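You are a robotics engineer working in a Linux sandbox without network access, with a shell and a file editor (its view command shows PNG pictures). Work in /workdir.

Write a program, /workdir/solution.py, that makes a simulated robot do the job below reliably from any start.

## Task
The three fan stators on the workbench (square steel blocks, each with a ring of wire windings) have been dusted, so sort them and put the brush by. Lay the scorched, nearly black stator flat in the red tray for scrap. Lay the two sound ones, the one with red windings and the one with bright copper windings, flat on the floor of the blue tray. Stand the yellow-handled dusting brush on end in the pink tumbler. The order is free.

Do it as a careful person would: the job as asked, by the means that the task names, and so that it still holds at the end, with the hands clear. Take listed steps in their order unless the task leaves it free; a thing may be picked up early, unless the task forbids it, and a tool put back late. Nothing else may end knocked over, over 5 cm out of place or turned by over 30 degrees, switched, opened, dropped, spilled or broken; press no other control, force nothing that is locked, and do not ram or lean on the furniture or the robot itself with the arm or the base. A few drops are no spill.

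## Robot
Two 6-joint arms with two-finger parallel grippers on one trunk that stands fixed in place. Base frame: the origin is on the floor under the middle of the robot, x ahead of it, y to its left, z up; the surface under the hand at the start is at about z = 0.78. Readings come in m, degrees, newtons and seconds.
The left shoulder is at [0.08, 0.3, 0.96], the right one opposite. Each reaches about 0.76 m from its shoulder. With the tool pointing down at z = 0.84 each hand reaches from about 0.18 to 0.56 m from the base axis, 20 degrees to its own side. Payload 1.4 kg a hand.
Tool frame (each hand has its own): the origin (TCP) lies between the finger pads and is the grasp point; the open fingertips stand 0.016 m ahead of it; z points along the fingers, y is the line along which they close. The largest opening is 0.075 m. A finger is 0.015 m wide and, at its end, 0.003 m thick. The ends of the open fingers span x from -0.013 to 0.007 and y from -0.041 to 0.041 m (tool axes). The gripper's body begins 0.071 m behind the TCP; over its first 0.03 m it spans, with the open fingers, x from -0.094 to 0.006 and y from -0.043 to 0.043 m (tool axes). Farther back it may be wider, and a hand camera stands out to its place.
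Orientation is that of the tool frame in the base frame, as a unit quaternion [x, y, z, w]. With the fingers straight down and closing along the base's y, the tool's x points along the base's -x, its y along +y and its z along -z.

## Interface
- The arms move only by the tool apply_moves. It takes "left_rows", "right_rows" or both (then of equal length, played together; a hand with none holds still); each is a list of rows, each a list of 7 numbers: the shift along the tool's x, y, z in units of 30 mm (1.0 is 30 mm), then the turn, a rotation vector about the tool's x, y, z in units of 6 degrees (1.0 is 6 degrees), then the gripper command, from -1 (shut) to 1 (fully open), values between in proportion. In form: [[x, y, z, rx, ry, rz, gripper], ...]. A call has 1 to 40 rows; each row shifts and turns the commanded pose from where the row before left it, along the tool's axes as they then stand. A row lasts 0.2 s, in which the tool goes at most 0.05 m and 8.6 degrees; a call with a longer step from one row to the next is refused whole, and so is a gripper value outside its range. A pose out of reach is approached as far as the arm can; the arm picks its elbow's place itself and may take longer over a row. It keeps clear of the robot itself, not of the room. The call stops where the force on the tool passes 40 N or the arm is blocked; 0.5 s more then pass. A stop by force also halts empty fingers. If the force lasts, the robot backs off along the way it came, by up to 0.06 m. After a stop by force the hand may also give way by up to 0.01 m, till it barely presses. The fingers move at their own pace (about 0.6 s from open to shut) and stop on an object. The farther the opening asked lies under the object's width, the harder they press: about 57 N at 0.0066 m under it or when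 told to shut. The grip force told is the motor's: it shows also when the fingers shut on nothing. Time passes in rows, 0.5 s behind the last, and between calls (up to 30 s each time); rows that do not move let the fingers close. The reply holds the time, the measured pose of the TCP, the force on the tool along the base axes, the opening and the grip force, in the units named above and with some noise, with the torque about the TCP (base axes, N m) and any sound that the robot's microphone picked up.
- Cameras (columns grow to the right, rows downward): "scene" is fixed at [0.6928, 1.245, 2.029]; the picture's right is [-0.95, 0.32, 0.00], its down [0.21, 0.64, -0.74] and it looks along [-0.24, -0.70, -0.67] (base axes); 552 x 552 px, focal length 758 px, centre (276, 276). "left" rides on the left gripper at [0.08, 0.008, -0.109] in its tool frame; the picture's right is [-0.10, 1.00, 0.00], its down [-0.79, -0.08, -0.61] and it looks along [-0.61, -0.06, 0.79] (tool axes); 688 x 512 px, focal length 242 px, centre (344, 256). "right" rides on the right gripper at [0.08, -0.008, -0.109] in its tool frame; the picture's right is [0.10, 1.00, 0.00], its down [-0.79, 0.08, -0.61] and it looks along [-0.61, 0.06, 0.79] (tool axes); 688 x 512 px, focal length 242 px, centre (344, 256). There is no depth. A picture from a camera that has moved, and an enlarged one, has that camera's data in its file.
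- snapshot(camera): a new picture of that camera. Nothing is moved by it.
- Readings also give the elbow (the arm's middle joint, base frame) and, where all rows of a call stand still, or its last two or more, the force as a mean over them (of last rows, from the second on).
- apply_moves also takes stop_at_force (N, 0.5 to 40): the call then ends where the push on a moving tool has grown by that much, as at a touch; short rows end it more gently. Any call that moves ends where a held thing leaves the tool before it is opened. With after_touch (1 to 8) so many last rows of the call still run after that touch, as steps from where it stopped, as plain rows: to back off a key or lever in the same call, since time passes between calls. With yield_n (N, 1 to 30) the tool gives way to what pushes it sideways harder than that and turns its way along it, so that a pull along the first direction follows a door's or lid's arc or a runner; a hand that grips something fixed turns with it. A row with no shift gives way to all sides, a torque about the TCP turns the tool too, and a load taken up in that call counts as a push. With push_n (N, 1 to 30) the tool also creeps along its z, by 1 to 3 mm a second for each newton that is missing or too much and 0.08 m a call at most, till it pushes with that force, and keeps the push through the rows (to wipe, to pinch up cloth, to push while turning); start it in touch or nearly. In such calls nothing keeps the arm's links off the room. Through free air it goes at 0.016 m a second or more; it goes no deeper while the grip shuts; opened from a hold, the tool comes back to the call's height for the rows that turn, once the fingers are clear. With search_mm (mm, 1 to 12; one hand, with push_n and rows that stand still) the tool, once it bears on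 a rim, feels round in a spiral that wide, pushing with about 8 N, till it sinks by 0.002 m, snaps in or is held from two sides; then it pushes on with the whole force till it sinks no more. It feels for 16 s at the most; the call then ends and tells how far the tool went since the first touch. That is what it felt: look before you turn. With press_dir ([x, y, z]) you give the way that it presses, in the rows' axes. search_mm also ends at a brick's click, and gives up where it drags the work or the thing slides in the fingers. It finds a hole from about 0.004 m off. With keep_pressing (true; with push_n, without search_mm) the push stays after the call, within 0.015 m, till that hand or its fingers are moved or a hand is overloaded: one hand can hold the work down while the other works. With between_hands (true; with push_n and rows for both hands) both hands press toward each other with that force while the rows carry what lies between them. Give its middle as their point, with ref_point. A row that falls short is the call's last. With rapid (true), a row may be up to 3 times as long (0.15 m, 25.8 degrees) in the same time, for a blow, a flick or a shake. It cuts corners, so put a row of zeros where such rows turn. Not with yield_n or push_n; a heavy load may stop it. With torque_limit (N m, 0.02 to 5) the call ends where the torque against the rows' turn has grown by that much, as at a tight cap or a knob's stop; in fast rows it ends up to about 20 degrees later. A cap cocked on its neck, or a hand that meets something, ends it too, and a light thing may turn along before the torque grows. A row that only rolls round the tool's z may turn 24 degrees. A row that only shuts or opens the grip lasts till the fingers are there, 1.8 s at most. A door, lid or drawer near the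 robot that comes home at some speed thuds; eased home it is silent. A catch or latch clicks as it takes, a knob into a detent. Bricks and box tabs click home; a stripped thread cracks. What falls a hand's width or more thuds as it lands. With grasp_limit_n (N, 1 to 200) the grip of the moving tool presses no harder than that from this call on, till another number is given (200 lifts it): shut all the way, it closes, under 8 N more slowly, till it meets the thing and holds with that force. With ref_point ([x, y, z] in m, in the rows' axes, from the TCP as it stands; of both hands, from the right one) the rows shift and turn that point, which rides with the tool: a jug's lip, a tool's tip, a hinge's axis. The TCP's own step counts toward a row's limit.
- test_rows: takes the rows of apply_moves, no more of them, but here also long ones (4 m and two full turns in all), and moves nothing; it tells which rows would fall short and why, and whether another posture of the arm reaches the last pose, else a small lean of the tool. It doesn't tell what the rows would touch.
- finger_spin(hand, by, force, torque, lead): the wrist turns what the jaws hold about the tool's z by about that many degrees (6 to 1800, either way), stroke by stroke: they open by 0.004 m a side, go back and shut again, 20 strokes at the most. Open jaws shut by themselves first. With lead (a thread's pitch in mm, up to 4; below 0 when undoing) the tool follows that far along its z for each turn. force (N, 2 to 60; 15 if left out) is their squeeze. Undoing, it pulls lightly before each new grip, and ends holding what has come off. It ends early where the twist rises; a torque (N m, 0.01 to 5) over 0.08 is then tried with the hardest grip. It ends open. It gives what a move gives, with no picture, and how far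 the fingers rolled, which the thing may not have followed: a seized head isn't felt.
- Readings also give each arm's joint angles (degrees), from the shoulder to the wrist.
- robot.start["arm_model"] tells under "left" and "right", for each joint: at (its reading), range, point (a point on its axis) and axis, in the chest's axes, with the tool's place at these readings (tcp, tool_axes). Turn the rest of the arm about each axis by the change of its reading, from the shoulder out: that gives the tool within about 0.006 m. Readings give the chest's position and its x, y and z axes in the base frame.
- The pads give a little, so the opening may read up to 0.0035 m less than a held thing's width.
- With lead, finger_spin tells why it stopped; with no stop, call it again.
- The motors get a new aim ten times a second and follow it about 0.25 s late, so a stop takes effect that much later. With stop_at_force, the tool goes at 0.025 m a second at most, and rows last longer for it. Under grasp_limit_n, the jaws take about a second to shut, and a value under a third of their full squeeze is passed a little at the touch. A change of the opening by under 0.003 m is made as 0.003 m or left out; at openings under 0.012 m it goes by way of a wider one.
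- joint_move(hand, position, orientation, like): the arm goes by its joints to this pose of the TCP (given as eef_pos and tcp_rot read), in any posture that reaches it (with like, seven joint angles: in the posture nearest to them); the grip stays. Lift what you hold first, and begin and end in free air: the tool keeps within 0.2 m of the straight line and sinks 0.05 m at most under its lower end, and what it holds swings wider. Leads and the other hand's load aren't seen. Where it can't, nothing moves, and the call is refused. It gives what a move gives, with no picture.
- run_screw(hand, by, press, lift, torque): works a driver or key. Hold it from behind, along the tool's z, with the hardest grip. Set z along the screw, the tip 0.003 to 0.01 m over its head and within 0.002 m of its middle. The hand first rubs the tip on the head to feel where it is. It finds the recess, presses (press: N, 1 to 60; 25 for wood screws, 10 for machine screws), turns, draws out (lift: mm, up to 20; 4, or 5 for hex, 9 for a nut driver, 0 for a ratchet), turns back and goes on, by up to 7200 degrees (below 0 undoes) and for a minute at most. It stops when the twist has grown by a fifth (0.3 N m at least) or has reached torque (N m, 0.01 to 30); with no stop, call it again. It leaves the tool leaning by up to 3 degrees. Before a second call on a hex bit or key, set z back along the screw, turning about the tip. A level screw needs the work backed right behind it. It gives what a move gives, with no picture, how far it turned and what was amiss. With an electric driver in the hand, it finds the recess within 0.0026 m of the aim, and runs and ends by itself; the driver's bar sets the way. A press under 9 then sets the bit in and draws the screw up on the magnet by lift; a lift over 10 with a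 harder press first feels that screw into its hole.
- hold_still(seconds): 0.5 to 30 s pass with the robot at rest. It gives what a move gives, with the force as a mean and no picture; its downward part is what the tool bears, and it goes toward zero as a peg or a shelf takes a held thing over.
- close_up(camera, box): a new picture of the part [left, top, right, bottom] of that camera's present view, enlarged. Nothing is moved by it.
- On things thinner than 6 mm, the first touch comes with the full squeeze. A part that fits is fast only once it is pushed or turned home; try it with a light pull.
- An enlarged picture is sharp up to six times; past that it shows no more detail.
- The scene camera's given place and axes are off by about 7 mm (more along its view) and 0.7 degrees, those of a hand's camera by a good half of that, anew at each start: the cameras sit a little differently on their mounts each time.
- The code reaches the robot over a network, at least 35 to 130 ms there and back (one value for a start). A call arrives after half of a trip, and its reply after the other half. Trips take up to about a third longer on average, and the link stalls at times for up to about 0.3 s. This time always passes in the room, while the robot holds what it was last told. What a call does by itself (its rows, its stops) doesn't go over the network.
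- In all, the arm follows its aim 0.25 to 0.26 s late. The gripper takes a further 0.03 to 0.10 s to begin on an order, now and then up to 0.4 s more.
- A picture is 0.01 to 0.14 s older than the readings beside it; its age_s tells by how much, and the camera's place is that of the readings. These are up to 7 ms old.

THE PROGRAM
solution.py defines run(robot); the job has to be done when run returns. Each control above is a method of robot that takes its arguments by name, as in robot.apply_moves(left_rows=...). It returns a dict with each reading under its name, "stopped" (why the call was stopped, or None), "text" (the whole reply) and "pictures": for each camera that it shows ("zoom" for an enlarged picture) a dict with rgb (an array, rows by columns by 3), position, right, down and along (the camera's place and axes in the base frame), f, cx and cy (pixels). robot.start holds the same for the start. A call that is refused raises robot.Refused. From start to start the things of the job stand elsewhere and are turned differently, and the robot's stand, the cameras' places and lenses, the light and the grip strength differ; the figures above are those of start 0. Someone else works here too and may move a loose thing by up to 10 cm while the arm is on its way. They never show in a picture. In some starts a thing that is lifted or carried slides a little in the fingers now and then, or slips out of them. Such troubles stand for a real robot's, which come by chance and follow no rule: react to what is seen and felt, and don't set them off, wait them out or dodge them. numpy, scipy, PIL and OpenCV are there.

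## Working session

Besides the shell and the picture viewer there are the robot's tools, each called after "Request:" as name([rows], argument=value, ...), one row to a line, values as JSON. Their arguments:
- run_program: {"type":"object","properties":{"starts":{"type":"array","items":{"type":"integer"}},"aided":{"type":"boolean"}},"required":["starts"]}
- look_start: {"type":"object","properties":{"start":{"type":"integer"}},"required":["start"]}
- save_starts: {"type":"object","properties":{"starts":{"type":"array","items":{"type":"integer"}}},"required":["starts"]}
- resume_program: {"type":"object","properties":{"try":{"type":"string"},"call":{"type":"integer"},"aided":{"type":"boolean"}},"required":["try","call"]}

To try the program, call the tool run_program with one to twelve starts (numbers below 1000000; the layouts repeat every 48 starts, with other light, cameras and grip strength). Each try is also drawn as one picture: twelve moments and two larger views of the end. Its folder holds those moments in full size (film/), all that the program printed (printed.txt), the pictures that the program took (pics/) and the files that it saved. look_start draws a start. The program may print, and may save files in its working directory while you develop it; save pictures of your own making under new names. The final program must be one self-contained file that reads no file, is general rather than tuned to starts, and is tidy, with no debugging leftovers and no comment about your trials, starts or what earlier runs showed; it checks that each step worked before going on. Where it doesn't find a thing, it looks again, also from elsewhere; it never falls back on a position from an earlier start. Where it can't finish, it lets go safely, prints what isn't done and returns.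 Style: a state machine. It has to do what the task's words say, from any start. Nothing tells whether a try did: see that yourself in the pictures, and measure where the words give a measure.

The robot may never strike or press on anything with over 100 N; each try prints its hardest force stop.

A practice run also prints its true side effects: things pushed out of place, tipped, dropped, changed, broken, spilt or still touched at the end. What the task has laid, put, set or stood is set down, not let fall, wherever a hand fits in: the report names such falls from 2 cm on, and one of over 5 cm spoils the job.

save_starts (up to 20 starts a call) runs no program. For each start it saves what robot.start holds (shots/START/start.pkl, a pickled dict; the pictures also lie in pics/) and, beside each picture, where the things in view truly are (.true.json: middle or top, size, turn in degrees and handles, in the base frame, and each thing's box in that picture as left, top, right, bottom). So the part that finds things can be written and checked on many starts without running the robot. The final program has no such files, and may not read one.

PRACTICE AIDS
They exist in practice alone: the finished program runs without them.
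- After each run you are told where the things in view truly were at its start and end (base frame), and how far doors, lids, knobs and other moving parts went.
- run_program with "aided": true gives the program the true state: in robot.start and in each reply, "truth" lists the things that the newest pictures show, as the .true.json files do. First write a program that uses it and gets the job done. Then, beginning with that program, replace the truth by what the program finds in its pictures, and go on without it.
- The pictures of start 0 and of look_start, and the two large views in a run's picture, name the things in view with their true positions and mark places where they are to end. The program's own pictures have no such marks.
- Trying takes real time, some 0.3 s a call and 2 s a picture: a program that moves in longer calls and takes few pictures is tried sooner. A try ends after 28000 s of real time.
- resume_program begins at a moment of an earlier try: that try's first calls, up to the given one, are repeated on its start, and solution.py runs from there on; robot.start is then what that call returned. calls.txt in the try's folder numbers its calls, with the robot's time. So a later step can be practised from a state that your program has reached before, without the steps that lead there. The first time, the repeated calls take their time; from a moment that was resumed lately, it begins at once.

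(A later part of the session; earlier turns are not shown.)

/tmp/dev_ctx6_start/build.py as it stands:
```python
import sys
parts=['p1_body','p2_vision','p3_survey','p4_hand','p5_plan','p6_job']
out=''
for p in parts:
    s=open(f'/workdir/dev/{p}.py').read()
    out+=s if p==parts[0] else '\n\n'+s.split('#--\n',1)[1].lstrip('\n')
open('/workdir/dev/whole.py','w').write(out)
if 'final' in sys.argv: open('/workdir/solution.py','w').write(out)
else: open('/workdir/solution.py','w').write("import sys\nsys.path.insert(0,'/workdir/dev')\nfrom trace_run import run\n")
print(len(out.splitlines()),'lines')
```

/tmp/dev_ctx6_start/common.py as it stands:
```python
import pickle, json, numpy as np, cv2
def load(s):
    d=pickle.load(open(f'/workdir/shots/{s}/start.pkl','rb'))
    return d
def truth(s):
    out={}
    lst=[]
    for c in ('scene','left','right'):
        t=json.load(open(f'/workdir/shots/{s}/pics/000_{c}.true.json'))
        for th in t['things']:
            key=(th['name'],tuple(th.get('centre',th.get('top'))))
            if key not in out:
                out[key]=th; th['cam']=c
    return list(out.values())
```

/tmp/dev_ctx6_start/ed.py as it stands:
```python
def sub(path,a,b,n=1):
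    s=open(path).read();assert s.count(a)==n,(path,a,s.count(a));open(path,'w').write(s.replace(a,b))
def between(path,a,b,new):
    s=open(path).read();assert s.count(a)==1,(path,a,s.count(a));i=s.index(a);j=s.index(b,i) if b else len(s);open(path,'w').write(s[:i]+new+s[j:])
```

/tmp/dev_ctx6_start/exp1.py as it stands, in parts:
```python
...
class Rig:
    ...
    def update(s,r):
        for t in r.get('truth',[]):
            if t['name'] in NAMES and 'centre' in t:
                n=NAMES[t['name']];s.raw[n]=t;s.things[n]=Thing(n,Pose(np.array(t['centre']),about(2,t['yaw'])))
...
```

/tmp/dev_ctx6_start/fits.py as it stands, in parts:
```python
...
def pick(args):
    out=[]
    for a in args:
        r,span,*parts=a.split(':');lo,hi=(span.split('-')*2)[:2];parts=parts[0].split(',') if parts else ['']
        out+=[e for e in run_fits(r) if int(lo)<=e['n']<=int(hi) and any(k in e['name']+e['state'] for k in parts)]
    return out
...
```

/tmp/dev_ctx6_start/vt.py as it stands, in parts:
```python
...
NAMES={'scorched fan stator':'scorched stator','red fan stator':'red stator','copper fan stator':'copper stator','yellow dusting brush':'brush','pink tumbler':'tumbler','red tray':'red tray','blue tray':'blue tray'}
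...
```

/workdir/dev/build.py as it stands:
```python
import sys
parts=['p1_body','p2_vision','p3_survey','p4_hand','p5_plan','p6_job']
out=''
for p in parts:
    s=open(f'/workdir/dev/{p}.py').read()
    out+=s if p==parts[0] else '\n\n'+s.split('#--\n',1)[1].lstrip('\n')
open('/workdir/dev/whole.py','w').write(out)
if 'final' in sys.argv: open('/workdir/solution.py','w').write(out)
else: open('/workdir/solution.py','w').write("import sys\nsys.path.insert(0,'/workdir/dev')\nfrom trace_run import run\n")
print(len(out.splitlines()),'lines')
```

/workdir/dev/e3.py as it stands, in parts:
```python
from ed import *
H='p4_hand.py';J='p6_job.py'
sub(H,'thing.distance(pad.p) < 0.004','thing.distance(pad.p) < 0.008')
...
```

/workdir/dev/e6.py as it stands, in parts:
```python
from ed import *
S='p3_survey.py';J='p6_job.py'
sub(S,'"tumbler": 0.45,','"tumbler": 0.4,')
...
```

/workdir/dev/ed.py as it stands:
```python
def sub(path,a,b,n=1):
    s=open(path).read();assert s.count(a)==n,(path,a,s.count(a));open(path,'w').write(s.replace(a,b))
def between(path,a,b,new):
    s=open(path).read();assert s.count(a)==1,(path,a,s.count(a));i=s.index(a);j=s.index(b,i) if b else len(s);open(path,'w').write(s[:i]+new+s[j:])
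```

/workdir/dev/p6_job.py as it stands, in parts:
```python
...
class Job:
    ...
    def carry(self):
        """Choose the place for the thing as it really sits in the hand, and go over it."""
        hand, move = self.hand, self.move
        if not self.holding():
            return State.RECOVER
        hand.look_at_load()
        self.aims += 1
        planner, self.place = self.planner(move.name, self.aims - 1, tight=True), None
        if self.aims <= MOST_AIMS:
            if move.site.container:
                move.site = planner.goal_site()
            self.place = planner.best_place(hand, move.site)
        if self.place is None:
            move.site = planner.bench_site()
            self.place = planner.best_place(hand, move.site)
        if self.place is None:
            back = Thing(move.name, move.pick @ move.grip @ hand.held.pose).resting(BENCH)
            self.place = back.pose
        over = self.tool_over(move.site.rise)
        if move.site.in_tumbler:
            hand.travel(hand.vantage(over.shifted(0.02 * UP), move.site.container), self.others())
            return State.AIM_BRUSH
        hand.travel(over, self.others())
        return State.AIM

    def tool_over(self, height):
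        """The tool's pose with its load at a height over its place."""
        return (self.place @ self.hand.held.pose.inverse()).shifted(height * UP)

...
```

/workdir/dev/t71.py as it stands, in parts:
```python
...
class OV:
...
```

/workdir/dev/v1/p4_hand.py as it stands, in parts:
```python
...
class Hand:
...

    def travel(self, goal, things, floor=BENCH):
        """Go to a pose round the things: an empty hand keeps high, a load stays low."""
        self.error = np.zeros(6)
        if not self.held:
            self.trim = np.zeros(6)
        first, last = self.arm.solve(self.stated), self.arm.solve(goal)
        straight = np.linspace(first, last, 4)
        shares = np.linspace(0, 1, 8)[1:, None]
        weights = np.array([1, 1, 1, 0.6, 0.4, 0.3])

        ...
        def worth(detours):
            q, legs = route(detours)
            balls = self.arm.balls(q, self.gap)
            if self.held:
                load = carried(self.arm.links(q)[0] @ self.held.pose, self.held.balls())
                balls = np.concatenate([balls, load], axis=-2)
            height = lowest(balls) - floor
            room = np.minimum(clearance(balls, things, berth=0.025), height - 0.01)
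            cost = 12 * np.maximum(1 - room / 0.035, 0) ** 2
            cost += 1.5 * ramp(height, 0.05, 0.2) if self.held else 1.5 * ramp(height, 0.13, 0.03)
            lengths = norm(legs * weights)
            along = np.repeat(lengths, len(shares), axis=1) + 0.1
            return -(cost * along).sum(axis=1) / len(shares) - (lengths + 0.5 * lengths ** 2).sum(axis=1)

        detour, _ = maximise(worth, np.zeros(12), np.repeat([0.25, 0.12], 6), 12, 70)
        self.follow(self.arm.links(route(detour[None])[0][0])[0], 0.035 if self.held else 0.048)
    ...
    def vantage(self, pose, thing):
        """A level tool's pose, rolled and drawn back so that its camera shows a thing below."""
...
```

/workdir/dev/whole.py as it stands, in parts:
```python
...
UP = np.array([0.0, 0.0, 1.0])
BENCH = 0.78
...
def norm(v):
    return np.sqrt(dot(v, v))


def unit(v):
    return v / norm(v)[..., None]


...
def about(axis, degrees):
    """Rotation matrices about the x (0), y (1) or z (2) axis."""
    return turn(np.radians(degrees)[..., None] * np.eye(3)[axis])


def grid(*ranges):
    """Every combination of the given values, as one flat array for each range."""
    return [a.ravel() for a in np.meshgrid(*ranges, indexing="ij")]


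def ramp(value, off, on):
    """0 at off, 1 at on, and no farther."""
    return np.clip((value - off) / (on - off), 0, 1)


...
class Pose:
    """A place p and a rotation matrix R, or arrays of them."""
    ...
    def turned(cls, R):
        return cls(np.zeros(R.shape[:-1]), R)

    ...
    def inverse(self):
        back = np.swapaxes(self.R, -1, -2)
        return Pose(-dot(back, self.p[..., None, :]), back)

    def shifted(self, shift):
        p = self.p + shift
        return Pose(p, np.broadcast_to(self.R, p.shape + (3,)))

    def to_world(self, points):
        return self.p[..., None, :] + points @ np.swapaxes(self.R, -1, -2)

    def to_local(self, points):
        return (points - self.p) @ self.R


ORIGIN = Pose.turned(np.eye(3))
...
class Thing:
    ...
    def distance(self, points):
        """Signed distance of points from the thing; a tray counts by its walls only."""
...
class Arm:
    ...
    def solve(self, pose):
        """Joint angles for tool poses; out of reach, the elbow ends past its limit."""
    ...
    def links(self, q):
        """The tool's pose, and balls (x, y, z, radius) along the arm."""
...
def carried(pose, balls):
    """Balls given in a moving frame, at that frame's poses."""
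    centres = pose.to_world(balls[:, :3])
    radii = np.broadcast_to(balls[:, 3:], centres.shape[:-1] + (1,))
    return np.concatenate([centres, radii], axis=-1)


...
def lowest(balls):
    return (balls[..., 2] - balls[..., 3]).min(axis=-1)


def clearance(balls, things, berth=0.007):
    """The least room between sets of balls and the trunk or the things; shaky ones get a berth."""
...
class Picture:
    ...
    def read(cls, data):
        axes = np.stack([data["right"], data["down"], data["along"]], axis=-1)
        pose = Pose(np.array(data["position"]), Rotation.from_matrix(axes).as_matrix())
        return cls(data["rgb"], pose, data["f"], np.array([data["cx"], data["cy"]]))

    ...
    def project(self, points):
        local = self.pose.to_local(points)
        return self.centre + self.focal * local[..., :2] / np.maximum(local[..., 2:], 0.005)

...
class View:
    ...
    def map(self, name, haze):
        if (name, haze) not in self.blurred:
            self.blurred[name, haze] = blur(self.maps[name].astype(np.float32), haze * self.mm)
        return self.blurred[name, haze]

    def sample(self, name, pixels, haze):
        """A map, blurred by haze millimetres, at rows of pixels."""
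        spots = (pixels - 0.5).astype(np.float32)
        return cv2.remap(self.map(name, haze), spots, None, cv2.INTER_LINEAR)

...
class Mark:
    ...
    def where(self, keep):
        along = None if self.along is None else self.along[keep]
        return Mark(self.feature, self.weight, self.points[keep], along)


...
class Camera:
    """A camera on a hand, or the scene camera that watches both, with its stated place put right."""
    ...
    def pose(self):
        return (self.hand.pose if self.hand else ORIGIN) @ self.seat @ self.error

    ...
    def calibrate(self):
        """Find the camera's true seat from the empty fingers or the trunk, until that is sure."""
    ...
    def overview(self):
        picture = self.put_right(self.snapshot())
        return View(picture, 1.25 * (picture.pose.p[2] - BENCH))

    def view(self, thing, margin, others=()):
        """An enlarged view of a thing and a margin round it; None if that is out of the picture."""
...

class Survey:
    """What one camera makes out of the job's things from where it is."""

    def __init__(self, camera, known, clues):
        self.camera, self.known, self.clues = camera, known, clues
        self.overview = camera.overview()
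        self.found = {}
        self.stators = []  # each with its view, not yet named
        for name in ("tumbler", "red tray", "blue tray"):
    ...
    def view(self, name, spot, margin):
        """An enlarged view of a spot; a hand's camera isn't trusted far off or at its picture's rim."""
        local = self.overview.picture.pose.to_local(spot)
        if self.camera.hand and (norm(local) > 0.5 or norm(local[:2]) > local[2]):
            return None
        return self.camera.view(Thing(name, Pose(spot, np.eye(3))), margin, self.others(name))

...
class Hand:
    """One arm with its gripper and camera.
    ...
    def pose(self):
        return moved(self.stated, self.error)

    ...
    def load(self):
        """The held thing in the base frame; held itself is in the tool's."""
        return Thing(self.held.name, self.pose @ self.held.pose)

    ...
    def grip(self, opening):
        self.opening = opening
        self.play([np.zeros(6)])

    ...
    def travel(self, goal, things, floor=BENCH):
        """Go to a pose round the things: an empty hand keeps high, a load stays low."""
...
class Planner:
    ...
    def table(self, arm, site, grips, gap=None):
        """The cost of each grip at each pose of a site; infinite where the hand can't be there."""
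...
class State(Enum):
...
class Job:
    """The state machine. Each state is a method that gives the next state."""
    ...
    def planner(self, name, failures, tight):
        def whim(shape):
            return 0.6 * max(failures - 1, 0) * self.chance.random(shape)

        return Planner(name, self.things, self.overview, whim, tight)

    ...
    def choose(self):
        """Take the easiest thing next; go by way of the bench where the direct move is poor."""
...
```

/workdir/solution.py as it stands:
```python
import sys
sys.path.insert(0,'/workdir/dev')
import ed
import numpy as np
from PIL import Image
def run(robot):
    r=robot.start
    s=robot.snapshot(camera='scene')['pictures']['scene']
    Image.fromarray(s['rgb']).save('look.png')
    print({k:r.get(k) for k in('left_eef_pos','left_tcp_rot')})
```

```bash
cd /workdir/dev; cat > t73.py <<'E'
"""heights along carrying routes"""
from t71 import *
def route(J,m,P):
    h=W.Hand.__new__(W.Hand);h.name='left';h.arm=m.hand.arm;h.error=np.zeros(6);h.trim=np.zeros(6)
    g=(m.pick@m.grip).shifted(0.045*W.UP)
    h.reading={'left_eef_pos':g.p,'left_tcp_rot':W.Rotation.from_matrix(g.R).as_quat(),'left_finger_gap':0.06 if 'stator' in m.name else 0.025}
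    h.held=W.Thing(m.name,m.grip.inverse());out={}
    h.follow=lambda path,stride:out.update(path=path)
    others=J.others(m.name)
    h.travel((P@m.grip).shifted(m.site.rise*W.UP),others)
    path=out['path'];load=W.carried(path@h.held.pose,h.held.balls())
    balls=np.concatenate([h.arm.balls(h.arm.solve(path),h.gap),load],axis=-2)
    tum=(J.things['tumbler'].distance(balls[...,:3])-balls[...,3]).min(-1)
    return (path@h.held.pose).p,W.lowest(load)-W.BENCH,W.clearance(balls,others,0),tum
def one(s):
    T={NAMES[t['name']]:W.Thing(NAMES[t['name']],W.Pose(np.array(t['centre'],float),about(2,float(t['yaw'])))) for t in truth(s) if t['name'] in NAMES and 'centre' in t}
    J=W.Job.__new__(W.Job);J.hands=hands;J.things=T;J.overview=OV(np.array(load(s)['pictures']['scene']['position']));J.tries=Counter();J.failures=Counter();J.laid=set();J.chance=np.random.default_rng(0)
    o=[]
    while J.choose() is W.State.APPROACH:
        m=J.move;J.failures[m.name]=0
        if (m.action!='GRASP'): P=m.site.poses
        else:
            c=J.planner(m.name,0,True).table(m.hand.arm,m.site,m.grip[None])[:,0];P=m.site.poses[c.argmin()]
            if m.name!='brush': o.append((s,m.name,m.pick.p,P.p)+route(J,m,P))
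        T[m.name]=W.Thing(m.name,P)
        if m.site.container: J.laid.add(m.name)
    return o
if __name__=='__main__':
    with Pool(2) as p: R=sum(p.map(one,range(48)),[])
    for name in W.STATORS:
        r=[x for x in R if x[1]==name]
        q=lambda v:np.round(np.percentile(v,[0,10,50,90,100])*1000)
        def bow(x):
            d=W.unit((x[3]-x[2])[:2]);n=np.array([-d[1],d[0]]);n*=np.sign(n[0]);return -((x[4]-x[2])[:,:2]@n).min()
        print(name,'max',q([x[5].max() for x in r]),'mean',q([x[5].mean() for x in r]),'room',q([x[6][3:].min() for x in r]),'tum',q([x[7][3:].min() for x in r]),'bow in',q([bow(x) for x in r]))
    x=[x for x in R if x[0]==8][0]
    print(x[1]);print(np.round(np.c_[x[4][::2,:2],x[5][::2],x[6][::2],x[7][::2]]*1000).T)
E
python3 t73.py
```

```text
scorched stator max [ 84.  87.  90. 101. 109.] mean [65. 66. 70. 77. 87.] room [28. 31. 32. 34. 36.] tum [ 57.  58.  73. 119. 147.] bow in [ -0.  -0.   9.  79. 124.]
red stator max [62. 63. 65. 69. 73.] mean [53. 54. 55. 58. 60.] room [23. 23. 32. 34. 34.] tum [115. 152. 192. 241. 318.] bow in [-0. -0.  0. 14. 55.]
copper stator max [60. 64. 66. 79. 99.] mean [51. 53. 55. 61. 67.] room [15. 27. 27. 33. 35.] tum [ 73.  91. 119. 190. 294.] bow in [-0. -0.  0. 20. 74.]
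scorched stator
[[393. 375. 357. 338. 351. 362. 369. 389. 422. 455. 486.]
 [ 44.  50.  55.  59.  96. 134. 172. 199. 219. 245. 277.]
 [ 44.  45.  49.  54.  65.  76.  90.  93.  86.  79.  73.]
 [ 46.  57.  58.  61.  62.  64.  65.  52.  36.  32.  45.]
 [ 46.  57.  58.  62.  66.  74.  92.  97.  90. 102.  89.]]
```

```bash
cd /workdir/dev; python3 - <<'E'
from ed import *
sub('p3_survey.py','''class Survey:''','''def bench_edge(view):
    """The bench's near edge as a frame on it whose x points inward: where the wood begins."""
    ground = np.stack(grid([-0.02, -0.01, 0.01, 0.02], np.linspace(-0.5, 0.5, 50), [0.0]), axis=-1)

    def frames(heading, distance):
        return Pose.turned(about(2, heading)) @ ORIGIN.shifted(np.outer(distance, [1, 0, 0]) + BENCH * UP)

    def contrast(lines):
        wood = view.sample("wood", view.picture.project(frames(*lines.T).to_world(ground)), 3.0)
        outer, inner = np.moveaxis(wood.reshape(len(lines), 2, 2, -1).mean(axis=2), 1, 0)
        return (inner * (1 - outer) - outer).mean(axis=1)

    lines = np.stack(grid(np.arange(-90, 91, 2.0), np.arange(0.1, 0.5, 0.01)), axis=-1)
    return frames(*lines[[contrast(lines).argmax()]].T)[0]


class Survey:''')
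E
python3 build.py >/dev/null; cat > t74.py <<'E'
from vt import *
from common import *
import whole as W,glob,os
class R: pass
o=[]
for s in sorted(int(os.path.basename(d)) for d in glob.glob('/workdir/shots/*')):
    r=R();r.start=load(s);r.snapshot=lambda camera:r.start
    c=W.Camera(r,'scene');c.calibrate();t0=time.time();v=c.overview();t0=time.time();e=W.bench_edge(v);dt=time.time()-t0
    T={t['name']:t for t in truth(s) if 'centre' in t}
    h=np.degrees(np.arctan2(e.R[1,0],e.R[0,0]))
    k=T.get('fan rotor');d=e.to_local(np.array(k['centre']))[0] if k else np.nan
    o.append((s,h-(k['yaw']+70) if k else np.nan,d,min(e.to_local(np.array(T[n]['centre']))[0] for n in T if 'fan stator' in n)))
o=np.array(o);print(len(o),dt)
m=np.nanmedian(o[:,2]);print(m,np.nanpercentile(o[:,2],[0,5,95,100]),np.nanpercentile(o[:,1],[0,5,95,100]),np.percentile(o[:,3],[0,10,50,90]),np.isnan(o[:,2]).sum())
print(np.round(o[(np.abs(o[:,2]-m)>0.02)|(np.abs(o[:,1])>3)],3))
E
python3 t74.py
```

```text
188 0.034802913665771484
0.31700000000000006 [0.29068722 0.31370145 0.317      0.327     ] [-2.  0.  0.  2.] [0.02224649 0.035      0.072      0.1288    ] 0
[[10.     1.     0.291  0.022]]
```

```bash
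cd /workdir/dev; python3 - <<'E'
from ed import *
sub('p3_survey.py','np.arange(-90, 91, 2.0), np.arange(0.1, 0.5, 0.01)','np.arange(-90, 91, 1.5), np.arange(0.1, 0.5, 0.01)')
sub('p4_hand.py','''    def travel(self, goal, things, floor=BENCH):
        """Go to a pose round the things: an empty hand keeps high, a load stays low."""''','''    def travel(self, goal, things, floor=BENCH, edge=None):
        """Go to a pose round the things: an empty hand keeps high, a load low and off the bench's edge."""''')
between('p4_hand.py','''            if self.held:
                load = carried(self.arm.links(q)''','''            lengths = norm(legs * weights)''','''            if self.held:
                load = self.arm.links(q)[0] @ self.held.pose
                balls = np.concatenate([balls, carried(load, self.held.balls())], axis=-2)
            height = lowest(balls) - floor
            room = np.minimum(clearance(balls, things, berth=0.025), height - 0.01)
            cost = 12 * np.maximum(1 - room / 0.035, 0) ** 2
            if self.held:
                inward = edge.to_local(load.p)[..., 0]
                cost += 1.5 * ramp(height, 0.05, 0.2) + EW * np.maximum(1 - inward / 0.12, 0) ** 2
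            else:
                cost += 1.5 * ramp(height, 0.13, 0.03)
''')
sub('p6_job.py','''        over = self.tool_over(move.site.rise)
        if move.site.in_tumbler:
            hand.travel(hand.vantage(over.shifted(0.02 * UP), move.site.container), self.others())
            return State.AIM_BRUSH
        hand.travel(over, self.others())
        return State.AIM
''','''        over = self.tool_over(move.site.rise)
        if move.site.in_tumbler:
            over = hand.vantage(over.shifted(0.02 * UP), move.site.container)
        hand.travel(over, self.others(), edge=bench_edge(self.overview))
        return State.AIM_BRUSH if move.site.in_tumbler else State.AIM
''')
s=open('t73.py').read()
s=s.replace("h.travel((P@m.grip).shifted(m.site.rise*W.UP),others)","h.travel((P@m.grip).shifted(m.site.rise*W.UP),others,edge=J.edge)")
s=s.replace("return (path@h.held.pose).p,","return J.edge.to_local((path@h.held.pose).p),")
s=s.replace("    o=[]\n    while","    o=[];r=H();r.start=load(s);r.snapshot=lambda camera:r.start;c=W.Camera(r,'scene');c.calibrate();J.edge=W.bench_edge(c.overview())\n    while")
s=s.replace("if m.name!='brush': o.append((s,m.name,m.pick.p,P.p)+route(J,m,P))","for W.EW in (0,6,12,24):\n                if m.name!='brush': o.append((s,m.name,W.EW,P.p)+route(J,m,P))")
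s=s[:s.index("    for name in W.STATORS:")]+'''    q=lambda v:np.round(np.percentile(v,[0,10,50,90,100])*1000)
    def risk(x):
        d=np.linalg.norm(np.diff(x[4],axis=0),axis=1);return (d*np.minimum(1,np.exp(-x[4][1:,0]/0.03))).sum()/d.sum()
    for name in ('scorched stator','copper stator'):
      for w in (0,6,12,24):
        r=[x for x in R if x[1]==name and x[2]==w]
        print(name[:3],w,'max',q([x[5].max() for x in r]),'room',q([x[6][3:].min() for x in r]),'tum',q([x[7][3:].min() for x in r])[:3],'edge',q([x[4][:,0].min() for x in r])[:3],'risk',q([risk(x) for x in r])[2:],round(np.mean([risk(x) for x in r]),3))
    for x in [x for x in R if x[0]==8][:4]: print(np.round(np.c_[x[4][::2,0],x[5][::2],x[7][::2]]*1000).T.astype(int).tolist())
'''
open('t73.py','w').write(s)
E
grep -n "travel(" p*.py; python3 build.py; time python3 t73.py
```

```text
p4_hand.py:135:    def travel(self, goal, things, floor=BENCH, edge=None):
p4_hand.py:197:            self.travel(self.parking_pose(self.parking), things, floor)
p6_job.py:139:            self.hand.travel(self.hand.outward(heading, out, 0.04, lean), self.others(), BENCH + 0.1)
p6_job.py:195:        hand.travel(grasp.shifted(HOVER * UP), self.others())
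p6_job.py:299:        hand.travel(over, self.others(), edge=bench_edge(self.overview))
probe1.py:21:        h.travel(goal,[tum]);h.settle(goal,0.004)
1982 lines
sco 0 max [ 84.  87.  90. 101. 109.] room [28. 31. 32. 34. 36.] tum [57. 58. 73.] edge [-24.   8.  54.] risk [ 56. 272. 582.] 0.105
sco 6 max [ 83.  86.  89. 129. 223.] room [28. 30. 33. 37. 45.] tum [44. 52. 68.] edge [30. 47. 67.] risk [ 22.  56. 113.] 0.03
sco 12 max [ 85.  86.  91. 162. 226.] room [25. 31. 33. 41. 45.] tum [43. 48. 62.] edge [31. 48. 74.] risk [19. 37. 79.] 0.023
sco 24 max [ 85.  87.  93. 193. 282.] room [24. 32. 34. 42. 45.] tum [43. 53. 60.] edge [34. 51. 79.] risk [16. 27. 47.] 0.017
cop 0 max [60. 64. 66. 79. 99.] room [15. 27. 27. 33. 35.] tum [ 73.  91. 119.] edge [-70.  52.  89.] risk [  8.  34. 394.] 0.034
cop 6 max [ 63.  64.  69.  88. 108.] room [15. 26. 27. 33. 41.] tum [ 73.  94. 120.] edge [-70.  52.  91.] risk [  8.  27. 240.] 0.022
cop 12 max [ 63.  64.  70. 103. 131.] room [15. 24. 27. 33. 56.] tum [ 72.  92. 124.] edge [-70.  52.  91.] risk [  7.  22. 239.] 0.02
cop 24 max [ 63.  64.  70. 103. 281.] room [15. 24. 27. 32. 56.] tum [ 77.  82. 124.] edge [-70.  52.  91.] risk [  8.  20. 249.] 0.017
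[[43, 25, 7, -12, 1, 12, 19, 39, 72, 105, 136], [44, 45, 49, 54, 65, 76, 90, 93, 86, 79, 73], [46, 57, 58, 62, 66, 74, 92, 97, 90, 102, 89]]
[[56, 62, 66, 69, 105, 131, 148, 152, 150, 144, 136], [58, 86, 116, 149, 155, 163, 171, 160, 130, 101, 73], [40, 40, 52, 76, 59, 72, 99, 120, 117, 105, 89]]
[[58, 69, 78, 84, 113, 136, 152, 157, 155, 147, 136], [59, 91, 128, 171, 161, 155, 152, 139, 115, 93, 73], [39, 40, 62, 99, 66, 57, 57, 63, 77, 90, 89]]
[[67, 93, 110, 117, 149, 171, 183, 182, 171, 156, 136], [70, 130, 201, 282, 240, 201, 166, 136, 112, 91, 73], [34, 55, 122, 201, 144, 103, 71, 64, 77, 88, 89]]
real	2m8.523s
user	4m5.499s
sys	0m4.293s
```

```bash
cd /workdir/dev; python3 - <<'E'
from ed import *
sub('p4_hand.py','''                cost += 1.5 * ramp(height, 0.05, 0.2) + EW * np.maximum(1 - inward / 0.12, 0) ** 2
''','''                cost += 1.5 * ramp(height, 0.05, 0.2) + EW[1] * np.maximum(height - height[:, -1:] - 0.02, 0)
                cost += EW[0] * np.maximum(1 - inward / EW[2], 0) ** 2
''')
s=open('t73.py').read()
s=s.replace("for W.EW in (0,6,12,24):\n                if m.name!='brush':","for W.EW in WS:\n                if m.name!='red stator':")
s=s.replace("def route(","WS=[(0,0,0.1),(6,60,0.1),(12,60,0.08),(12,120,0.1)]\ndef route(",1)
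s=s.replace("h.travel((P@m.grip).shifted(m.site.rise*W.UP),others","over=(P@m.grip).shifted(m.site.rise*W.UP)\n    if m.site.in_tumbler:\n        h.camera=H();h.camera.seat=SEAT[h.arm.side];over=h.vantage(over.shifted(0.02*W.UP),m.site.container)\n    h.travel(over,others")
s=s.replace("def one(","SEAT={}\nfor n,sd in(('left',1),('right',-1)):\n    r=H();r.start=load(0);SEAT[sd]=W.Hand(r,n).camera.seat\ndef one(",1)
s=s.replace("np.exp(-x[4][1:,0]/0.03)","np.exp(-x[4][1:,0]/(0.01+0.3*x[5][1:]))")
s=s.replace("for w in (0,6,12,24)","for w in WS").replace("('scorched stator','copper stator')","('scorched stator','copper stator','brush')").replace("q([x[5].max() for x in r])","q([x[5].max() for x in r])[2:]").replace("q([x[6][3:].min() for x in r])","q([x[6][3:].min() for x in r])[:3]")
open('t73.py','w').write(s)
E
python3 build.py; time python3 t73.py
```

```text
1983 lines
sco (0, 0, 0.1) max [ 90. 101. 109.] room [28. 31. 32.] tum [57. 58. 73.] edge [-24.   8.  54.] risk [ 56. 274. 620.] 0.112
sco (6, 60, 0.1) max [ 90.  96. 107.] room [27. 30. 32.] tum [46. 53. 68.] edge [16. 39. 65.] risk [ 29. 128. 184.] 0.047
sco (12, 60, 0.08) max [ 89.  96. 101.] room [27. 30. 32.] tum [42. 48. 69.] edge [26. 40. 64.] risk [ 32. 123. 141.] 0.047
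sco (12, 120, 0.1) max [ 88.  93. 103.] room [23. 29. 32.] tum [37. 47. 63.] edge [29. 46. 67.] risk [ 24.  88. 144.] 0.039
cop (0, 0, 0.1) max [66. 79. 99.] room [15. 27. 27.] tum [ 73.  91. 119.] edge [-70.  52.  89.] risk [  6.  36. 382.] 0.03
cop (6, 60, 0.1) max [67. 72. 82.] room [15. 27. 27.] tum [ 68.  93. 125.] edge [-70.  52.  91.] risk [  5.  22. 251.] 0.021
cop (12, 60, 0.08) max [68. 73. 94.] room [15. 27. 27.] tum [ 72.  89. 127.] edge [-70.  52.  89.] risk [  6.  22. 267.] 0.017
cop (12, 120, 0.1) max [66. 73. 98.] room [15. 26. 27.] tum [ 64.  94. 123.] edge [-70.  52.  91.] risk [  5.  20. 249.] 0.02
bru (0, 0, 0.1) max [260. 270. 288.] room [32. 44. 56.] tum [53. 57. 60.] edge [-120.  -58.   86.] risk [ 27. 253. 790.] 0.092
bru (6, 60, 0.1) max [260. 270. 288.] room [30. 50. 57.] tum [51. 59. 61.] edge [-120.  -43.   88.] risk [ 28. 158. 538.] 0.071
bru (12, 60, 0.08) max [260. 271. 288.] room [31. 47. 57.] tum [55. 58. 62.] edge [-120.  -37.   89.] risk [ 26. 159. 538.] 0.069
bru (12, 120, 0.1) max [260. 270. 288.] room [33. 45. 57.] tum [56. 57. 64.] edge [-120.  -40.   90.] risk [ 25. 162. 514.] 0.066
[[43, 25, 7, -12, 1, 12, 19, 39, 72, 105, 136], [44, 45, 49, 54, 65, 76, 90, 93, 86, 79, 73], [46, 57, 58, 62, 66, 74, 92, 97, 90, 102, 89]]
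[[48, 38, 27, 16, 31, 45, 57, 76, 99, 120, 136], [47, 51, 58, 66, 73, 81, 89, 90, 84, 79, 73], [41, 47, 53, 60, 53, 50, 54, 59, 73, 98, 89]]
[[49, 42, 35, 26, 45, 62, 78, 94, 110, 124, 136], [46, 48, 50, 53, 66, 80, 93, 97, 89, 81, 73], [37, 39, 44, 56, 53, 54, 64, 75, 89, 95, 89]]
[[50, 46, 40, 32, 45, 57, 69, 86, 106, 123, 136], [46, 49, 52, 56, 70, 82, 96, 99, 90, 82, 73], [35, 35, 40, 53, 52, 53, 54, 62, 75, 97, 89]]
real	2m9.838s
user	4m10.347s
sys	0m3.796s
```

```bash
cd /workdir/dev; python3 - <<'E'
s=open('t73.py').read()
s=s.replace("J.edge=W.bench_edge(c.overview())","J.overview=c.overview();J.edge=W.bench_edge(J.overview)")
s=s.replace("WS=[(0,0,0.1),(6,60,0.1),(12,60,0.08),(12,120,0.1)]","WS=[(0,0,0.1),(12,60,0.08)]")
s=s[:s.index("    for x in [x for x in R if x[0]==8]")]+'''    print([(x[0],x[1][:3],mm(np.array([x[4][0,0],x[4][:,0].min(),x[4][-1,0],x[5][-1]]))) for x in R if x[2]==WS[1] and x[4][:,0].min()<0.035])
'''
open('t73.py','w').write(s)
E
python3 t73.py
```

```text
sco (0, 0, 0.1) max [ 90. 101. 109.] room [28. 31. 32.] tum [57. 58. 73.] edge [-24.   8.  54.] risk [ 56. 274. 620.] 0.112
sco (12, 60, 0.08) max [ 89.  96. 101.] room [27. 30. 32.] tum [42. 48. 69.] edge [26. 40. 64.] risk [ 32. 123. 141.] 0.047
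cop (0, 0, 0.1) max [67. 83. 99.] room [15. 27. 27.] tum [ 72.  91. 119.] edge [45. 57. 88.] risk [ 7. 19. 93.] 0.01
cop (12, 60, 0.08) max [68. 71. 81.] room [15. 26. 27.] tum [ 69.  88. 127.] edge [45. 58. 88.] risk [ 6. 18. 27.] 0.007
bru (0, 0, 0.1) max [260. 270. 288.] room [32. 44. 56.] tum [53. 57. 60.] edge [ 5. 64. 92.] risk [ 23.  70. 266.] 0.036
bru (12, 60, 0.08) max [260. 270. 288.] room [31. 40. 57.] tum [55. 58. 62.] edge [49. 73. 95.] risk [ 25.  65. 122.] 0.032
[(8, 'sco', '[49,26,136,73]'), (10, 'sco', '[29,29,120,73]')]
```

```bash
cd /workdir/dev; python3 - <<'E'
from ed import *
between('p3_survey.py','def bench_edge(view):','class Survey:','''def bench_edge(view, things):
    """A frame on the bench's near edge, with x inward: where the wood begins, short of the things."""
    heading, distance = grid(np.arange(-90, 91, 1.5), np.arange(0.1, 0.5, 0.01))
    frames = Pose.turned(about(2, heading)) @ ORIGIN.shifted(np.outer(distance, [1, 0, 0]) + BENCH * UP)
    ground = np.stack(grid([-0.02, -0.01, 0.01, 0.02], np.linspace(-0.5, 0.5, 50), [0.0]), axis=-1)
    wood = view.sample("wood", view.picture.project(frames.to_world(ground)), 3.0)
    outer, inner = np.moveaxis(wood.reshape(len(wood), 2, 2, -1).mean(axis=2), 1, 0)
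    contrast = (inner * (1 - outer) - outer).mean(axis=1)
    inward = frames.inverse().to_world(np.array([thing.pose.p for thing in things]))[..., 0]
    return frames[np.where(inward.min(axis=1) > 0, contrast, -np.inf).argmax()]


''')
between('p4_hand.py','''                inward = edge.to_local(load.p)''','''            else:
                cost += 1.5 * ramp(height, 0.13''','''                climb, inward = height - height[:, -1:], edge.to_local(load.p)[..., 0]
                cost += 1.5 * ramp(height, 0.05, 0.2) + 60 * np.maximum(climb - 0.02, 0)
                cost += 12 * np.maximum(1 - inward / 0.08, 0) ** 2
''')
sub('p4_hand.py','a load low and off the bench\'s edge."""','a load low and in from the edge."""')
sub('p6_job.py','edge=bench_edge(self.overview))','edge=bench_edge(self.overview, self.others()))')
s=open('t74.py').read()
s=s.replace("e=W.bench_edge(v)","e=W.bench_edge(v,[W.Thing('x',W.Pose(np.array(t['centre']),np.eye(3))) for t in truth(s) if t['name'] in NAMES and 'centre' in t])")
open('t74.py','w').write(s)
E
python3 build.py; python3 t74.py; awk 'length>110' whole.py; grep -n "EW" whole.py
```

```text
1979 lines
188 0.04154229164123535
0.31700000000000006 [0.28639253 0.31639253 0.317      0.327     ] [-1.5  0.   0.   1.5] [0.0219346 0.035     0.072     0.1288   ] 0
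[[10.    -0.     0.286  0.022]]
```

Request:
run_program(starts=[5048,440,442,438,448,451], aided=true)

```text
start 5048: the program ran to its end; ended at 228 s after 210 calls; force stops 0; side effects: none; picture: runs/060_start5048/film.png
truly, at the start (base frame, m): scorched fan stator middle [0.402, 0.041, 0.802], turned -156.0 degrees; red tray top [0.486, 0.277, 0.783], turned 108.0 degrees; red fan stator middle [0.554, -0.134, 0.799], turned 106.0 degrees; blue tray top [0.46, -0.322, 0.783], turned 20.0 degrees; copper fan stator middle [0.675, -0.042, 0.804], turned 110.0 degrees; yellow dusting brush middle [0.42, -0.068, 0.785], turned -9.0 degrees; pink tumbler middle [0.503, 0.068, 0.829], turned -107.0 degrees; blue tray middle [0.46, -0.322, 0.794], turned 20.0 degrees; red tray middle [0.486, 0.277, 0.805], turned 108.0 degrees; stator bolt middle [0.617, 0.35, 0.783], turned -130.0 degrees; fan rotor middle [0.667, 0.251, 0.796], turned -70.0 degrees; fan regulator board middle [0.68, -0.375, 0.788], turned -86.0 degrees; fan capacitor middle [0.65, 0.54, 0.787], turned -30.0 degrees
truly, at the end (base frame, m): scorched fan stator middle [0.489, 0.278, 0.805], turned -115.0 degrees; red tray top [0.486, 0.277, 0.783], turned 108.0 degrees; red fan stator middle [0.5, -0.309, 0.802], turned 113.0 degrees; blue tray top [0.46, -0.322, 0.783], turned 20.0 degrees; copper fan stator middle [0.431, -0.336, 0.806], turned 110.0 degrees; yellow dusting brush middle [0.516, -0.016, 0.864], turned 148.0 degrees; pink tumbler middle [0.51, -0.017, 0.829], turned -110.0 degrees
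truly, parts that move: test key slides from 0 (shut) to 2 (open) mm: -0 at the start, -0 to -0 on the way, -0 at the end; tester power key slides from 0 (shut) to 2 (open) mm: -0 at the start, -0 to -0 on the way, -0 at the end; bench scale tare button slides from 0 (shut) to 2 (open) mm: -0 at the start, -0 to -0 on the way, -0 at the end
Stopped in LIFT: Stopped('stopped in row 7 (right hand): the held thing left the tool; the commanded pose is now the measured one')
All done.
calls 210 t 223.7 real 185 tries {'scorched stator': 1, 'red stator': 1, 'copper stator': 1, 'brush': 2}

start 440: the program ran to its end; ended at 262 s after 214 calls; force stops 0; side effects: none; picture: runs/060_start440/film.png
truly, at the start (base frame, m): scorched fan stator middle [0.402, 0.041, 0.802], turned -156.0 degrees; red tray top [0.486, 0.277, 0.783], turned 108.0 degrees; red fan stator middle [0.554, -0.134, 0.799], turned 106.0 degrees; blue tray top [0.46, -0.322, 0.783], turned 20.0 degrees; copper fan stator middle [0.675, -0.042, 0.804], turned 110.0 degrees; yellow dusting brush middle [0.42, -0.068, 0.785], turned -9.0 degrees; pink tumbler middle [0.503, 0.068, 0.829], turned -107.0 degrees; blue tray middle [0.46, -0.322, 0.794], turned 20.0 degrees; red tray middle [0.486, 0.277, 0.805], turned 108.0 degrees; stator bolt middle [0.617, 0.35, 0.783], turned -130.0 degrees; fan rotor middle [0.667, 0.251, 0.796], turned -70.0 degrees; fan regulator board middle [0.68, -0.375, 0.788], turned -86.0 degrees; fan capacitor middle [0.65, 0.54, 0.787], turned -30.0 degrees
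truly, at the end (base frame, m): scorched fan stator middle [0.491, 0.279, 0.805], turned -147.0 degrees; red tray top [0.486, 0.277, 0.783], turned 108.0 degrees; red fan stator middle [0.496, -0.311, 0.802], turned 110.0 degrees; blue tray top [0.46, -0.322, 0.783], turned 20.0 degrees; copper fan stator middle [0.427, -0.334, 0.806], turned 109.0 degrees; yellow dusting brush middle [0.52, 0.059, 0.862], turned -33.0 degrees; pink tumbler middle [0.504, 0.07, 0.829], turned -107.0 degrees
truly, parts that move: test key slides from 0 (shut) to 2 (open) mm: -0 at the start, -0 to -0 on the way, -0 at the end; tester power key slides from 0 (shut) to 2 (open) mm: -0 at the start, -0 to -0 on the way, -0 at the end; bench scale tare button slides from 0 (shut) to 2 (open) mm: -0 at the start, -0 to -0 on the way, -0 at the end
Stopped in LIFT: Stopped('stopped in row 8 (right hand): the held thing left the tool; the commanded pose is now the measured one')
All done.
calls 214 t 257.9 real 213 tries {'scorched stator': 2, 'red stator': 2, 'copper stator': 1, 'brush': 1}

start 442: the program ran to its end; ended at 187 s after 178 calls; force stops 0; side effects: none; picture: runs/060_start442/film.png
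truly, at the start (base frame, m): scorched fan stator middle [0.228, -0.199, 0.802], turned 53.0 degrees; red tray top [0.43, -0.136, 0.783], turned -140.0 degrees; red fan stator middle [0.243, -0.425, 0.799], turned -28.0 degrees; blue tray top [0.002, -0.497, 0.783], turned 30.0 degrees; copper fan stator middle [0.385, -0.425, 0.804], turned 93.0 degrees; yellow dusting brush middle [0.201, -0.283, 0.785], turned -41.0 degrees; pink tumbler middle [0.353, -0.268, 0.829], turned -166.0 degrees; red tray middle [0.43, -0.136, 0.805], turned -140.0 degrees; blue tray middle [0.002, -0.497, 0.794], turned 30.0 degrees; hank of copper wire middle [0.403, -0.608, 0.786], turned -125.0 degrees; fan rotor middle [0.578, -0.223, 0.796], turned -115.0 degrees; fan regulator board middle [0.145, -0.675, 0.788], turned -131.0 degrees; test key middle [0.537, -0.568, 0.832], slid to -0.0 (shut 0.0, open 0.002); stator bolt middle [0.613, -0.118, 0.783], turned -175.0 degrees; tester power key middle [0.573, -0.604, 0.832], slid to -0.0 (shut 0.0, open 0.002)
truly, at the end (base frame, m): scorched fan stator middle [0.43, -0.141, 0.805], turned 40.0 degrees; red tray top [0.43, -0.136, 0.783], turned -140.0 degrees; red fan stator middle [-0.032, -0.519, 0.802], turned 119.0 degrees; copper fan stator middle [0.045, -0.487, 0.806], turned -61.0 degrees; yellow dusting brush middle [0.341, -0.279, 0.862], turned -142.0 degrees; pink tumbler middle [0.355, -0.266, 0.829], turned -166.0 degrees; fan regulator board middle [0.145, -0.675, 0.788], turned -131.0 degrees; blue tray middle [0.002, -0.497, 0.794], turned 30.0 degrees; hank of copper wire middle [0.403, -0.608, 0.786], turned -125.0 degrees; hank of burnt wire middle [0.368, -0.686, 0.786], turned -125.0 degrees; lead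 of the bench iron middle [0.195, -0.83, 0.786]; bench scale tare button middle [0.395, -0.756, 0.799], slid to -0.0 (shut 0.0, open 0.002); test key middle [0.537, -0.568, 0.832], slid to -0.0 (shut 0.0, open 0.002); station power key middle [0.339, -0.905, 0.87], slid to -0.0 (shut 0.0, open 0.002); blue soldering iron middle [0.178, -0.949, 0.822], turned -45.0 degrees
truly, parts that move: test key slides from 0 (shut) to 2 (open) mm: -0 at the start, -0 to -0 on the way, -0 at the end; tester power key slides from 0 (shut) to 2 (open) mm: -0 at the start, -0 to -0 on the way, -0 at the end; bench scale tare button slides from 0 (shut) to 2 (open) mm: -0 at the start, -0 to -0 on the way, -0 at the end; station power key slides from 0 (shut) to 2 (open) mm: -0 at the start, -0 to -0 on the way, -0 at the end
All done.
calls 178 t 182.5 real 183 tries {'scorched stator': 1, 'red stator': 1, 'copper stator': 1, 'brush': 1}

start 438: the program ran to its end; ended at 200 s after 175 calls; force stops 0; side effects: none; picture: runs/060_start438/film.png
truly, at the start (base frame, m): scorched fan stator middle [0.347, 0.056, 0.802], turned 91.0 degrees; red tray top [0.489, 0.176, 0.783], turned -4.0 degrees; red fan stator middle [0.578, -0.245, 0.799], turned -44.0 degrees; blue tray top [0.395, -0.262, 0.783], turned 59.0 degrees; copper fan stator middle [0.592, -0.075, 0.804], turned 35.0 degrees; yellow dusting brush middle [0.378, -0.11, 0.785], turned 0.0 degrees; pink tumbler middle [0.452, 0.026, 0.829], turned 125.0 degrees; blue tray middle [0.395, -0.262, 0.794], turned 59.0 degrees; red tray middle [0.489, 0.176, 0.805], turned -4.0 degrees; stator bolt middle [0.567, 0.3, 0.783], turned -130.0 degrees; fan rotor middle [0.617, 0.201, 0.796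], turned -70.0 degrees; stator bolt middle [0.635, 0.333, 0.783], turned -60.0 degrees; fan regulator board middle [0.63, -0.425, 0.788], turned -86.0 degrees; fan capacitor middle [0.6, 0.49, 0.787], turned -30.0 degrees; hank of copper wire middle [0.765, -0.195, 0.786], turned -80.0 degrees; hank of burnt wire middle [0.795, -0.275, 0.786], turned -80.0 degrees
truly, at the end (base frame, m): scorched fan stator middle [0.492, 0.176, 0.805], turned 131.0 degrees; red tray top [0.489, 0.176, 0.783], turned -4.0 degrees; red fan stator middle [0.413, -0.231, 0.802], turned -33.0 degrees; blue tray top [0.395, -0.262, 0.783], turned 59.0 degrees; copper fan stator middle [0.372, -0.299, 0.806], turned 60.0 degrees; yellow dusting brush middle [0.446, 0.018, 0.858], turned -136.0 degrees; pink tumbler middle [0.453, 0.027, 0.829], turned 125.0 degrees; blue tray middle [0.395, -0.262, 0.794], turned 59.0 degrees
truly, parts that move: test key slides from 0 (shut) to 2 (open) mm: -0 at the start, -0 to -0 on the way, -0 at the end; tester power key slides from 0 (shut) to 2 (open) mm: -0 at the start, -0 to -0 on the way, -0 at the end; station power key slides from 0 (shut) to 2 (open) mm: -0 at the start, -0 to -0 on the way, -0 at the end; bench scale tare button slides from 0 (shut) to 2 (open) mm: -0 at the start, -0 to -0 on the way, -0 at the end
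All done.
calls 175 t 194.9 real 162 tries {'scorched stator': 1, 'red stator': 1, 'copper stator': 1, 'brush': 1}

start 448: the program ran to its end; ended at 251 s after 221 calls; force stops 0; side effects: none; picture: runs/060_start448/film.png
truly, at the start (base frame, m): scorched fan stator middle [0.312, 0.146, 0.802], turned -172.0 degrees; red tray top [0.408, 0.35, 0.783], turned 11.0 degrees; red fan stator middle [0.565, -0.037, 0.799], turned 26.0 degrees; blue tray top [0.398, -0.263, 0.783], turned 177.0 degrees; copper fan stator middle [0.393, -0.009, 0.804], turned 43.0 degrees; yellow dusting brush middle [0.287, 0.004, 0.785], turned -109.0 degrees; pink tumbler middle [0.435, 0.168, 0.829], turned 136.0 degrees; red tray middle [0.408, 0.35, 0.805], turned 11.0 degrees; blue tray middle [0.398, -0.263, 0.794], turned 177.0 degrees; fan rotor middle [0.567, 0.301, 0.796], turned -70.0 degrees; stator bolt middle [0.517, 0.4, 0.783], turned -130.0 degrees; fan regulator board middle [0.58, -0.325, 0.788], turned -86.0 degrees; stator bolt middle [0.563, 0.497, 0.783], turned 20.0 degrees; stator bolt middle [0.599, 0.525, 0.783], turned -15.0 degrees; fan capacitor middle [0.55, 0.59, 0.787], turned -30.0 degrees; lead of the bench iron middle [0.725, -0.399, 0.786]
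truly, at the end (base frame, m): scorched fan stator middle [0.403, 0.352, 0.805], turned -169.0 degrees; red fan stator middle [0.442, -0.268, 0.802], turned -3.0 degrees; blue tray top [0.398, -0.263, 0.783], turned 177.0 degrees; copper fan stator middle [0.361, -0.261, 0.806], turned -93.0 degrees; yellow dusting brush middle [0.425, 0.166, 0.858], turned -162.0 degrees; pink tumbler middle [0.437, 0.166, 0.829], turned 136.0 degrees
truly, parts that move: bench scale tare button slides from 0 (shut) to 2 (open) mm: -0 at the start, -0 to -0 on the way, -0 at the end; test key slides from 0 (shut) to 2 (open) mm: -0 at the start, -0 to -0 on the way, -0 at the end; tester power key slides from 0 (shut) to 2 (open) mm: -0 at the start, -0 to -0 on the way, -0 at the end
All done.
calls 221 t 238.2 real 227 tries {'scorched stator': 1, 'copper stator': 2, 'red stator': 1, 'brush': 1}

start 451: the program ran to its end; ended at 207 s after 194 calls; force stops 0; side effects: none; picture: runs/060_start451/film.png
truly, at the start (base frame, m): scorched fan stator middle [0.308, -0.042, 0.802], turned 76.0 degrees; red tray top [0.397, 0.293, 0.783], turned -24.0 degrees; red fan stator middle [0.561, -0.225, 0.799], turned 95.0 degrees; blue tray top [0.305, -0.415, 0.783], turned 92.0 degrees; copper fan stator middle [0.472, -0.134, 0.804], turned -87.0 degrees; yellow dusting brush middle [0.401, -0.113, 0.785], turned -85.0 degrees; pink tumbler middle [0.479, 0.132, 0.829], turned 171.0 degrees; red tray middle [0.397, 0.293, 0.805], turned -24.0 degrees; blue tray middle [0.305, -0.415, 0.794], turned 92.0 degrees; fan rotor middle [0.567, 0.201, 0.796], turned -70.0 degrees; stator bolt middle [0.563, 0.397, 0.783], turned 20.0 degrees; stator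 bolt middle [0.585, 0.333, 0.783], turned -60.0 degrees; fan regulator board middle [0.58, -0.425, 0.788], turned -86.0 degrees; stator bolt middle [0.599, 0.425, 0.783], turned -15.0 degrees; fan capacitor middle [0.55, 0.49, 0.787], turned -30.0 degrees; hank of copper wire middle [0.715, -0.195, 0.786], turned -80.0 degrees
truly, at the end (base frame, m): scorched fan stator middle [0.395, 0.293, 0.805], turned 156.0 degrees; red tray top [0.397, 0.293, 0.783], turned -24.0 degrees; red fan stator middle [0.305, -0.459, 0.802], turned 3.0 degrees; blue tray top [0.305, -0.415, 0.783], turned 92.0 degrees; copper fan stator middle [0.302, -0.375, 0.806], turned -179.0 degrees; yellow dusting brush middle [0.475, 0.12, 0.859], turned -138.0 degrees; pink tumbler middle [0.48, 0.132, 0.829], turned 171.0 degrees; blue tray middle [0.305, -0.415, 0.794], turned 92.0 degrees; red tray middle [0.397, 0.293, 0.805], turned -24.0 degrees
truly, parts that move: bench scale tare button slides from 0 (shut) to 2 (open) mm: -0 at the start, -0 to -0 on the way, -0 at the end; test key slides from 0 (shut) to 2 (open) mm: -0 at the start, -0 to -0 on the way, -0 at the end; tester power key slides from 0 (shut) to 2 (open) mm: -0 at the start, -0 to -0 on the way, -0 at the end
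All done.
calls 194 t 202.8 real 168 tries {'scorched stator': 1, 'red stator': 1, 'copper stator': 1, 'brush': 1}
```

```bash
cd /workdir/dev; python3 build.py final; cp ../solution.py final_v3.py.txt; diff final_v2.py.txt ../solution.py | grep '^[<>]' | cut -c1-120 | head -60
```

```text
1979 lines
> def bench_edge(view, things):
>     """A frame on the bench's near edge, with x inward: where the wood begins, short of the things."""
>     heading, distance = grid(np.arange(-90, 91, 1.5), np.arange(0.1, 0.5, 0.01))
>     frames = Pose.turned(about(2, heading)) @ ORIGIN.shifted(np.outer(distance, [1, 0, 0]) + BENCH * UP)
>     ground = np.stack(grid([-0.02, -0.01, 0.01, 0.02], np.linspace(-0.5, 0.5, 50), [0.0]), axis=-1)
>     wood = view.sample("wood", view.picture.project(frames.to_world(ground)), 3.0)
>     outer, inner = np.moveaxis(wood.reshape(len(wood), 2, 2, -1).mean(axis=2), 1, 0)
>     contrast = (inner * (1 - outer) - outer).mean(axis=1)
>     inward = frames.inverse().to_world(np.array([thing.pose.p for thing in things]))[..., 0]
>     return frames[np.where(inward.min(axis=1) > 0, contrast, -np.inf).argmax()]
> 
> 
<     def travel(self, goal, things, floor=BENCH):
<         """Go to a pose round the things: an empty hand keeps high, a load stays low."""
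>     def travel(self, goal, things, floor=BENCH, edge=None):
>         """Go to a pose round the things: an empty hand keeps high, a load low and in from the edge."""
<                 load = carried(self.arm.links(q)[0] @ self.held.pose, self.held.balls())
<                 balls = np.concatenate([balls, load], axis=-2)
>                 load = self.arm.links(q)[0] @ self.held.pose
>                 balls = np.concatenate([balls, carried(load, self.held.balls())], axis=-2)
<             cost += 1.5 * ramp(height, 0.05, 0.2) if self.held else 1.5 * ramp(height, 0.13, 0.03)
>             if self.held:
>                 climb, inward = height - height[:, -1:], edge.to_local(load.p)[..., 0]
>                 cost += 1.5 * ramp(height, 0.05, 0.2) + 60 * np.maximum(climb - 0.02, 0)
>                 cost += 12 * np.maximum(1 - inward / 0.08, 0) ** 2
>             else:
>                 cost += 1.5 * ramp(height, 0.13, 0.03)
<             hand.travel(hand.vantage(over.shifted(0.02 * UP), move.site.container), self.others())
<             return State.AIM_BRUSH
<         hand.travel(over, self.others())
<         return State.AIM
>             over = hand.vantage(over.shifted(0.02 * UP), move.site.container)
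>         hand.travel(over, self.others(), edge=bench_edge(self.overview, self.others()))
>         return State.AIM_BRUSH if move.site.in_tumbler else State.AIM
```

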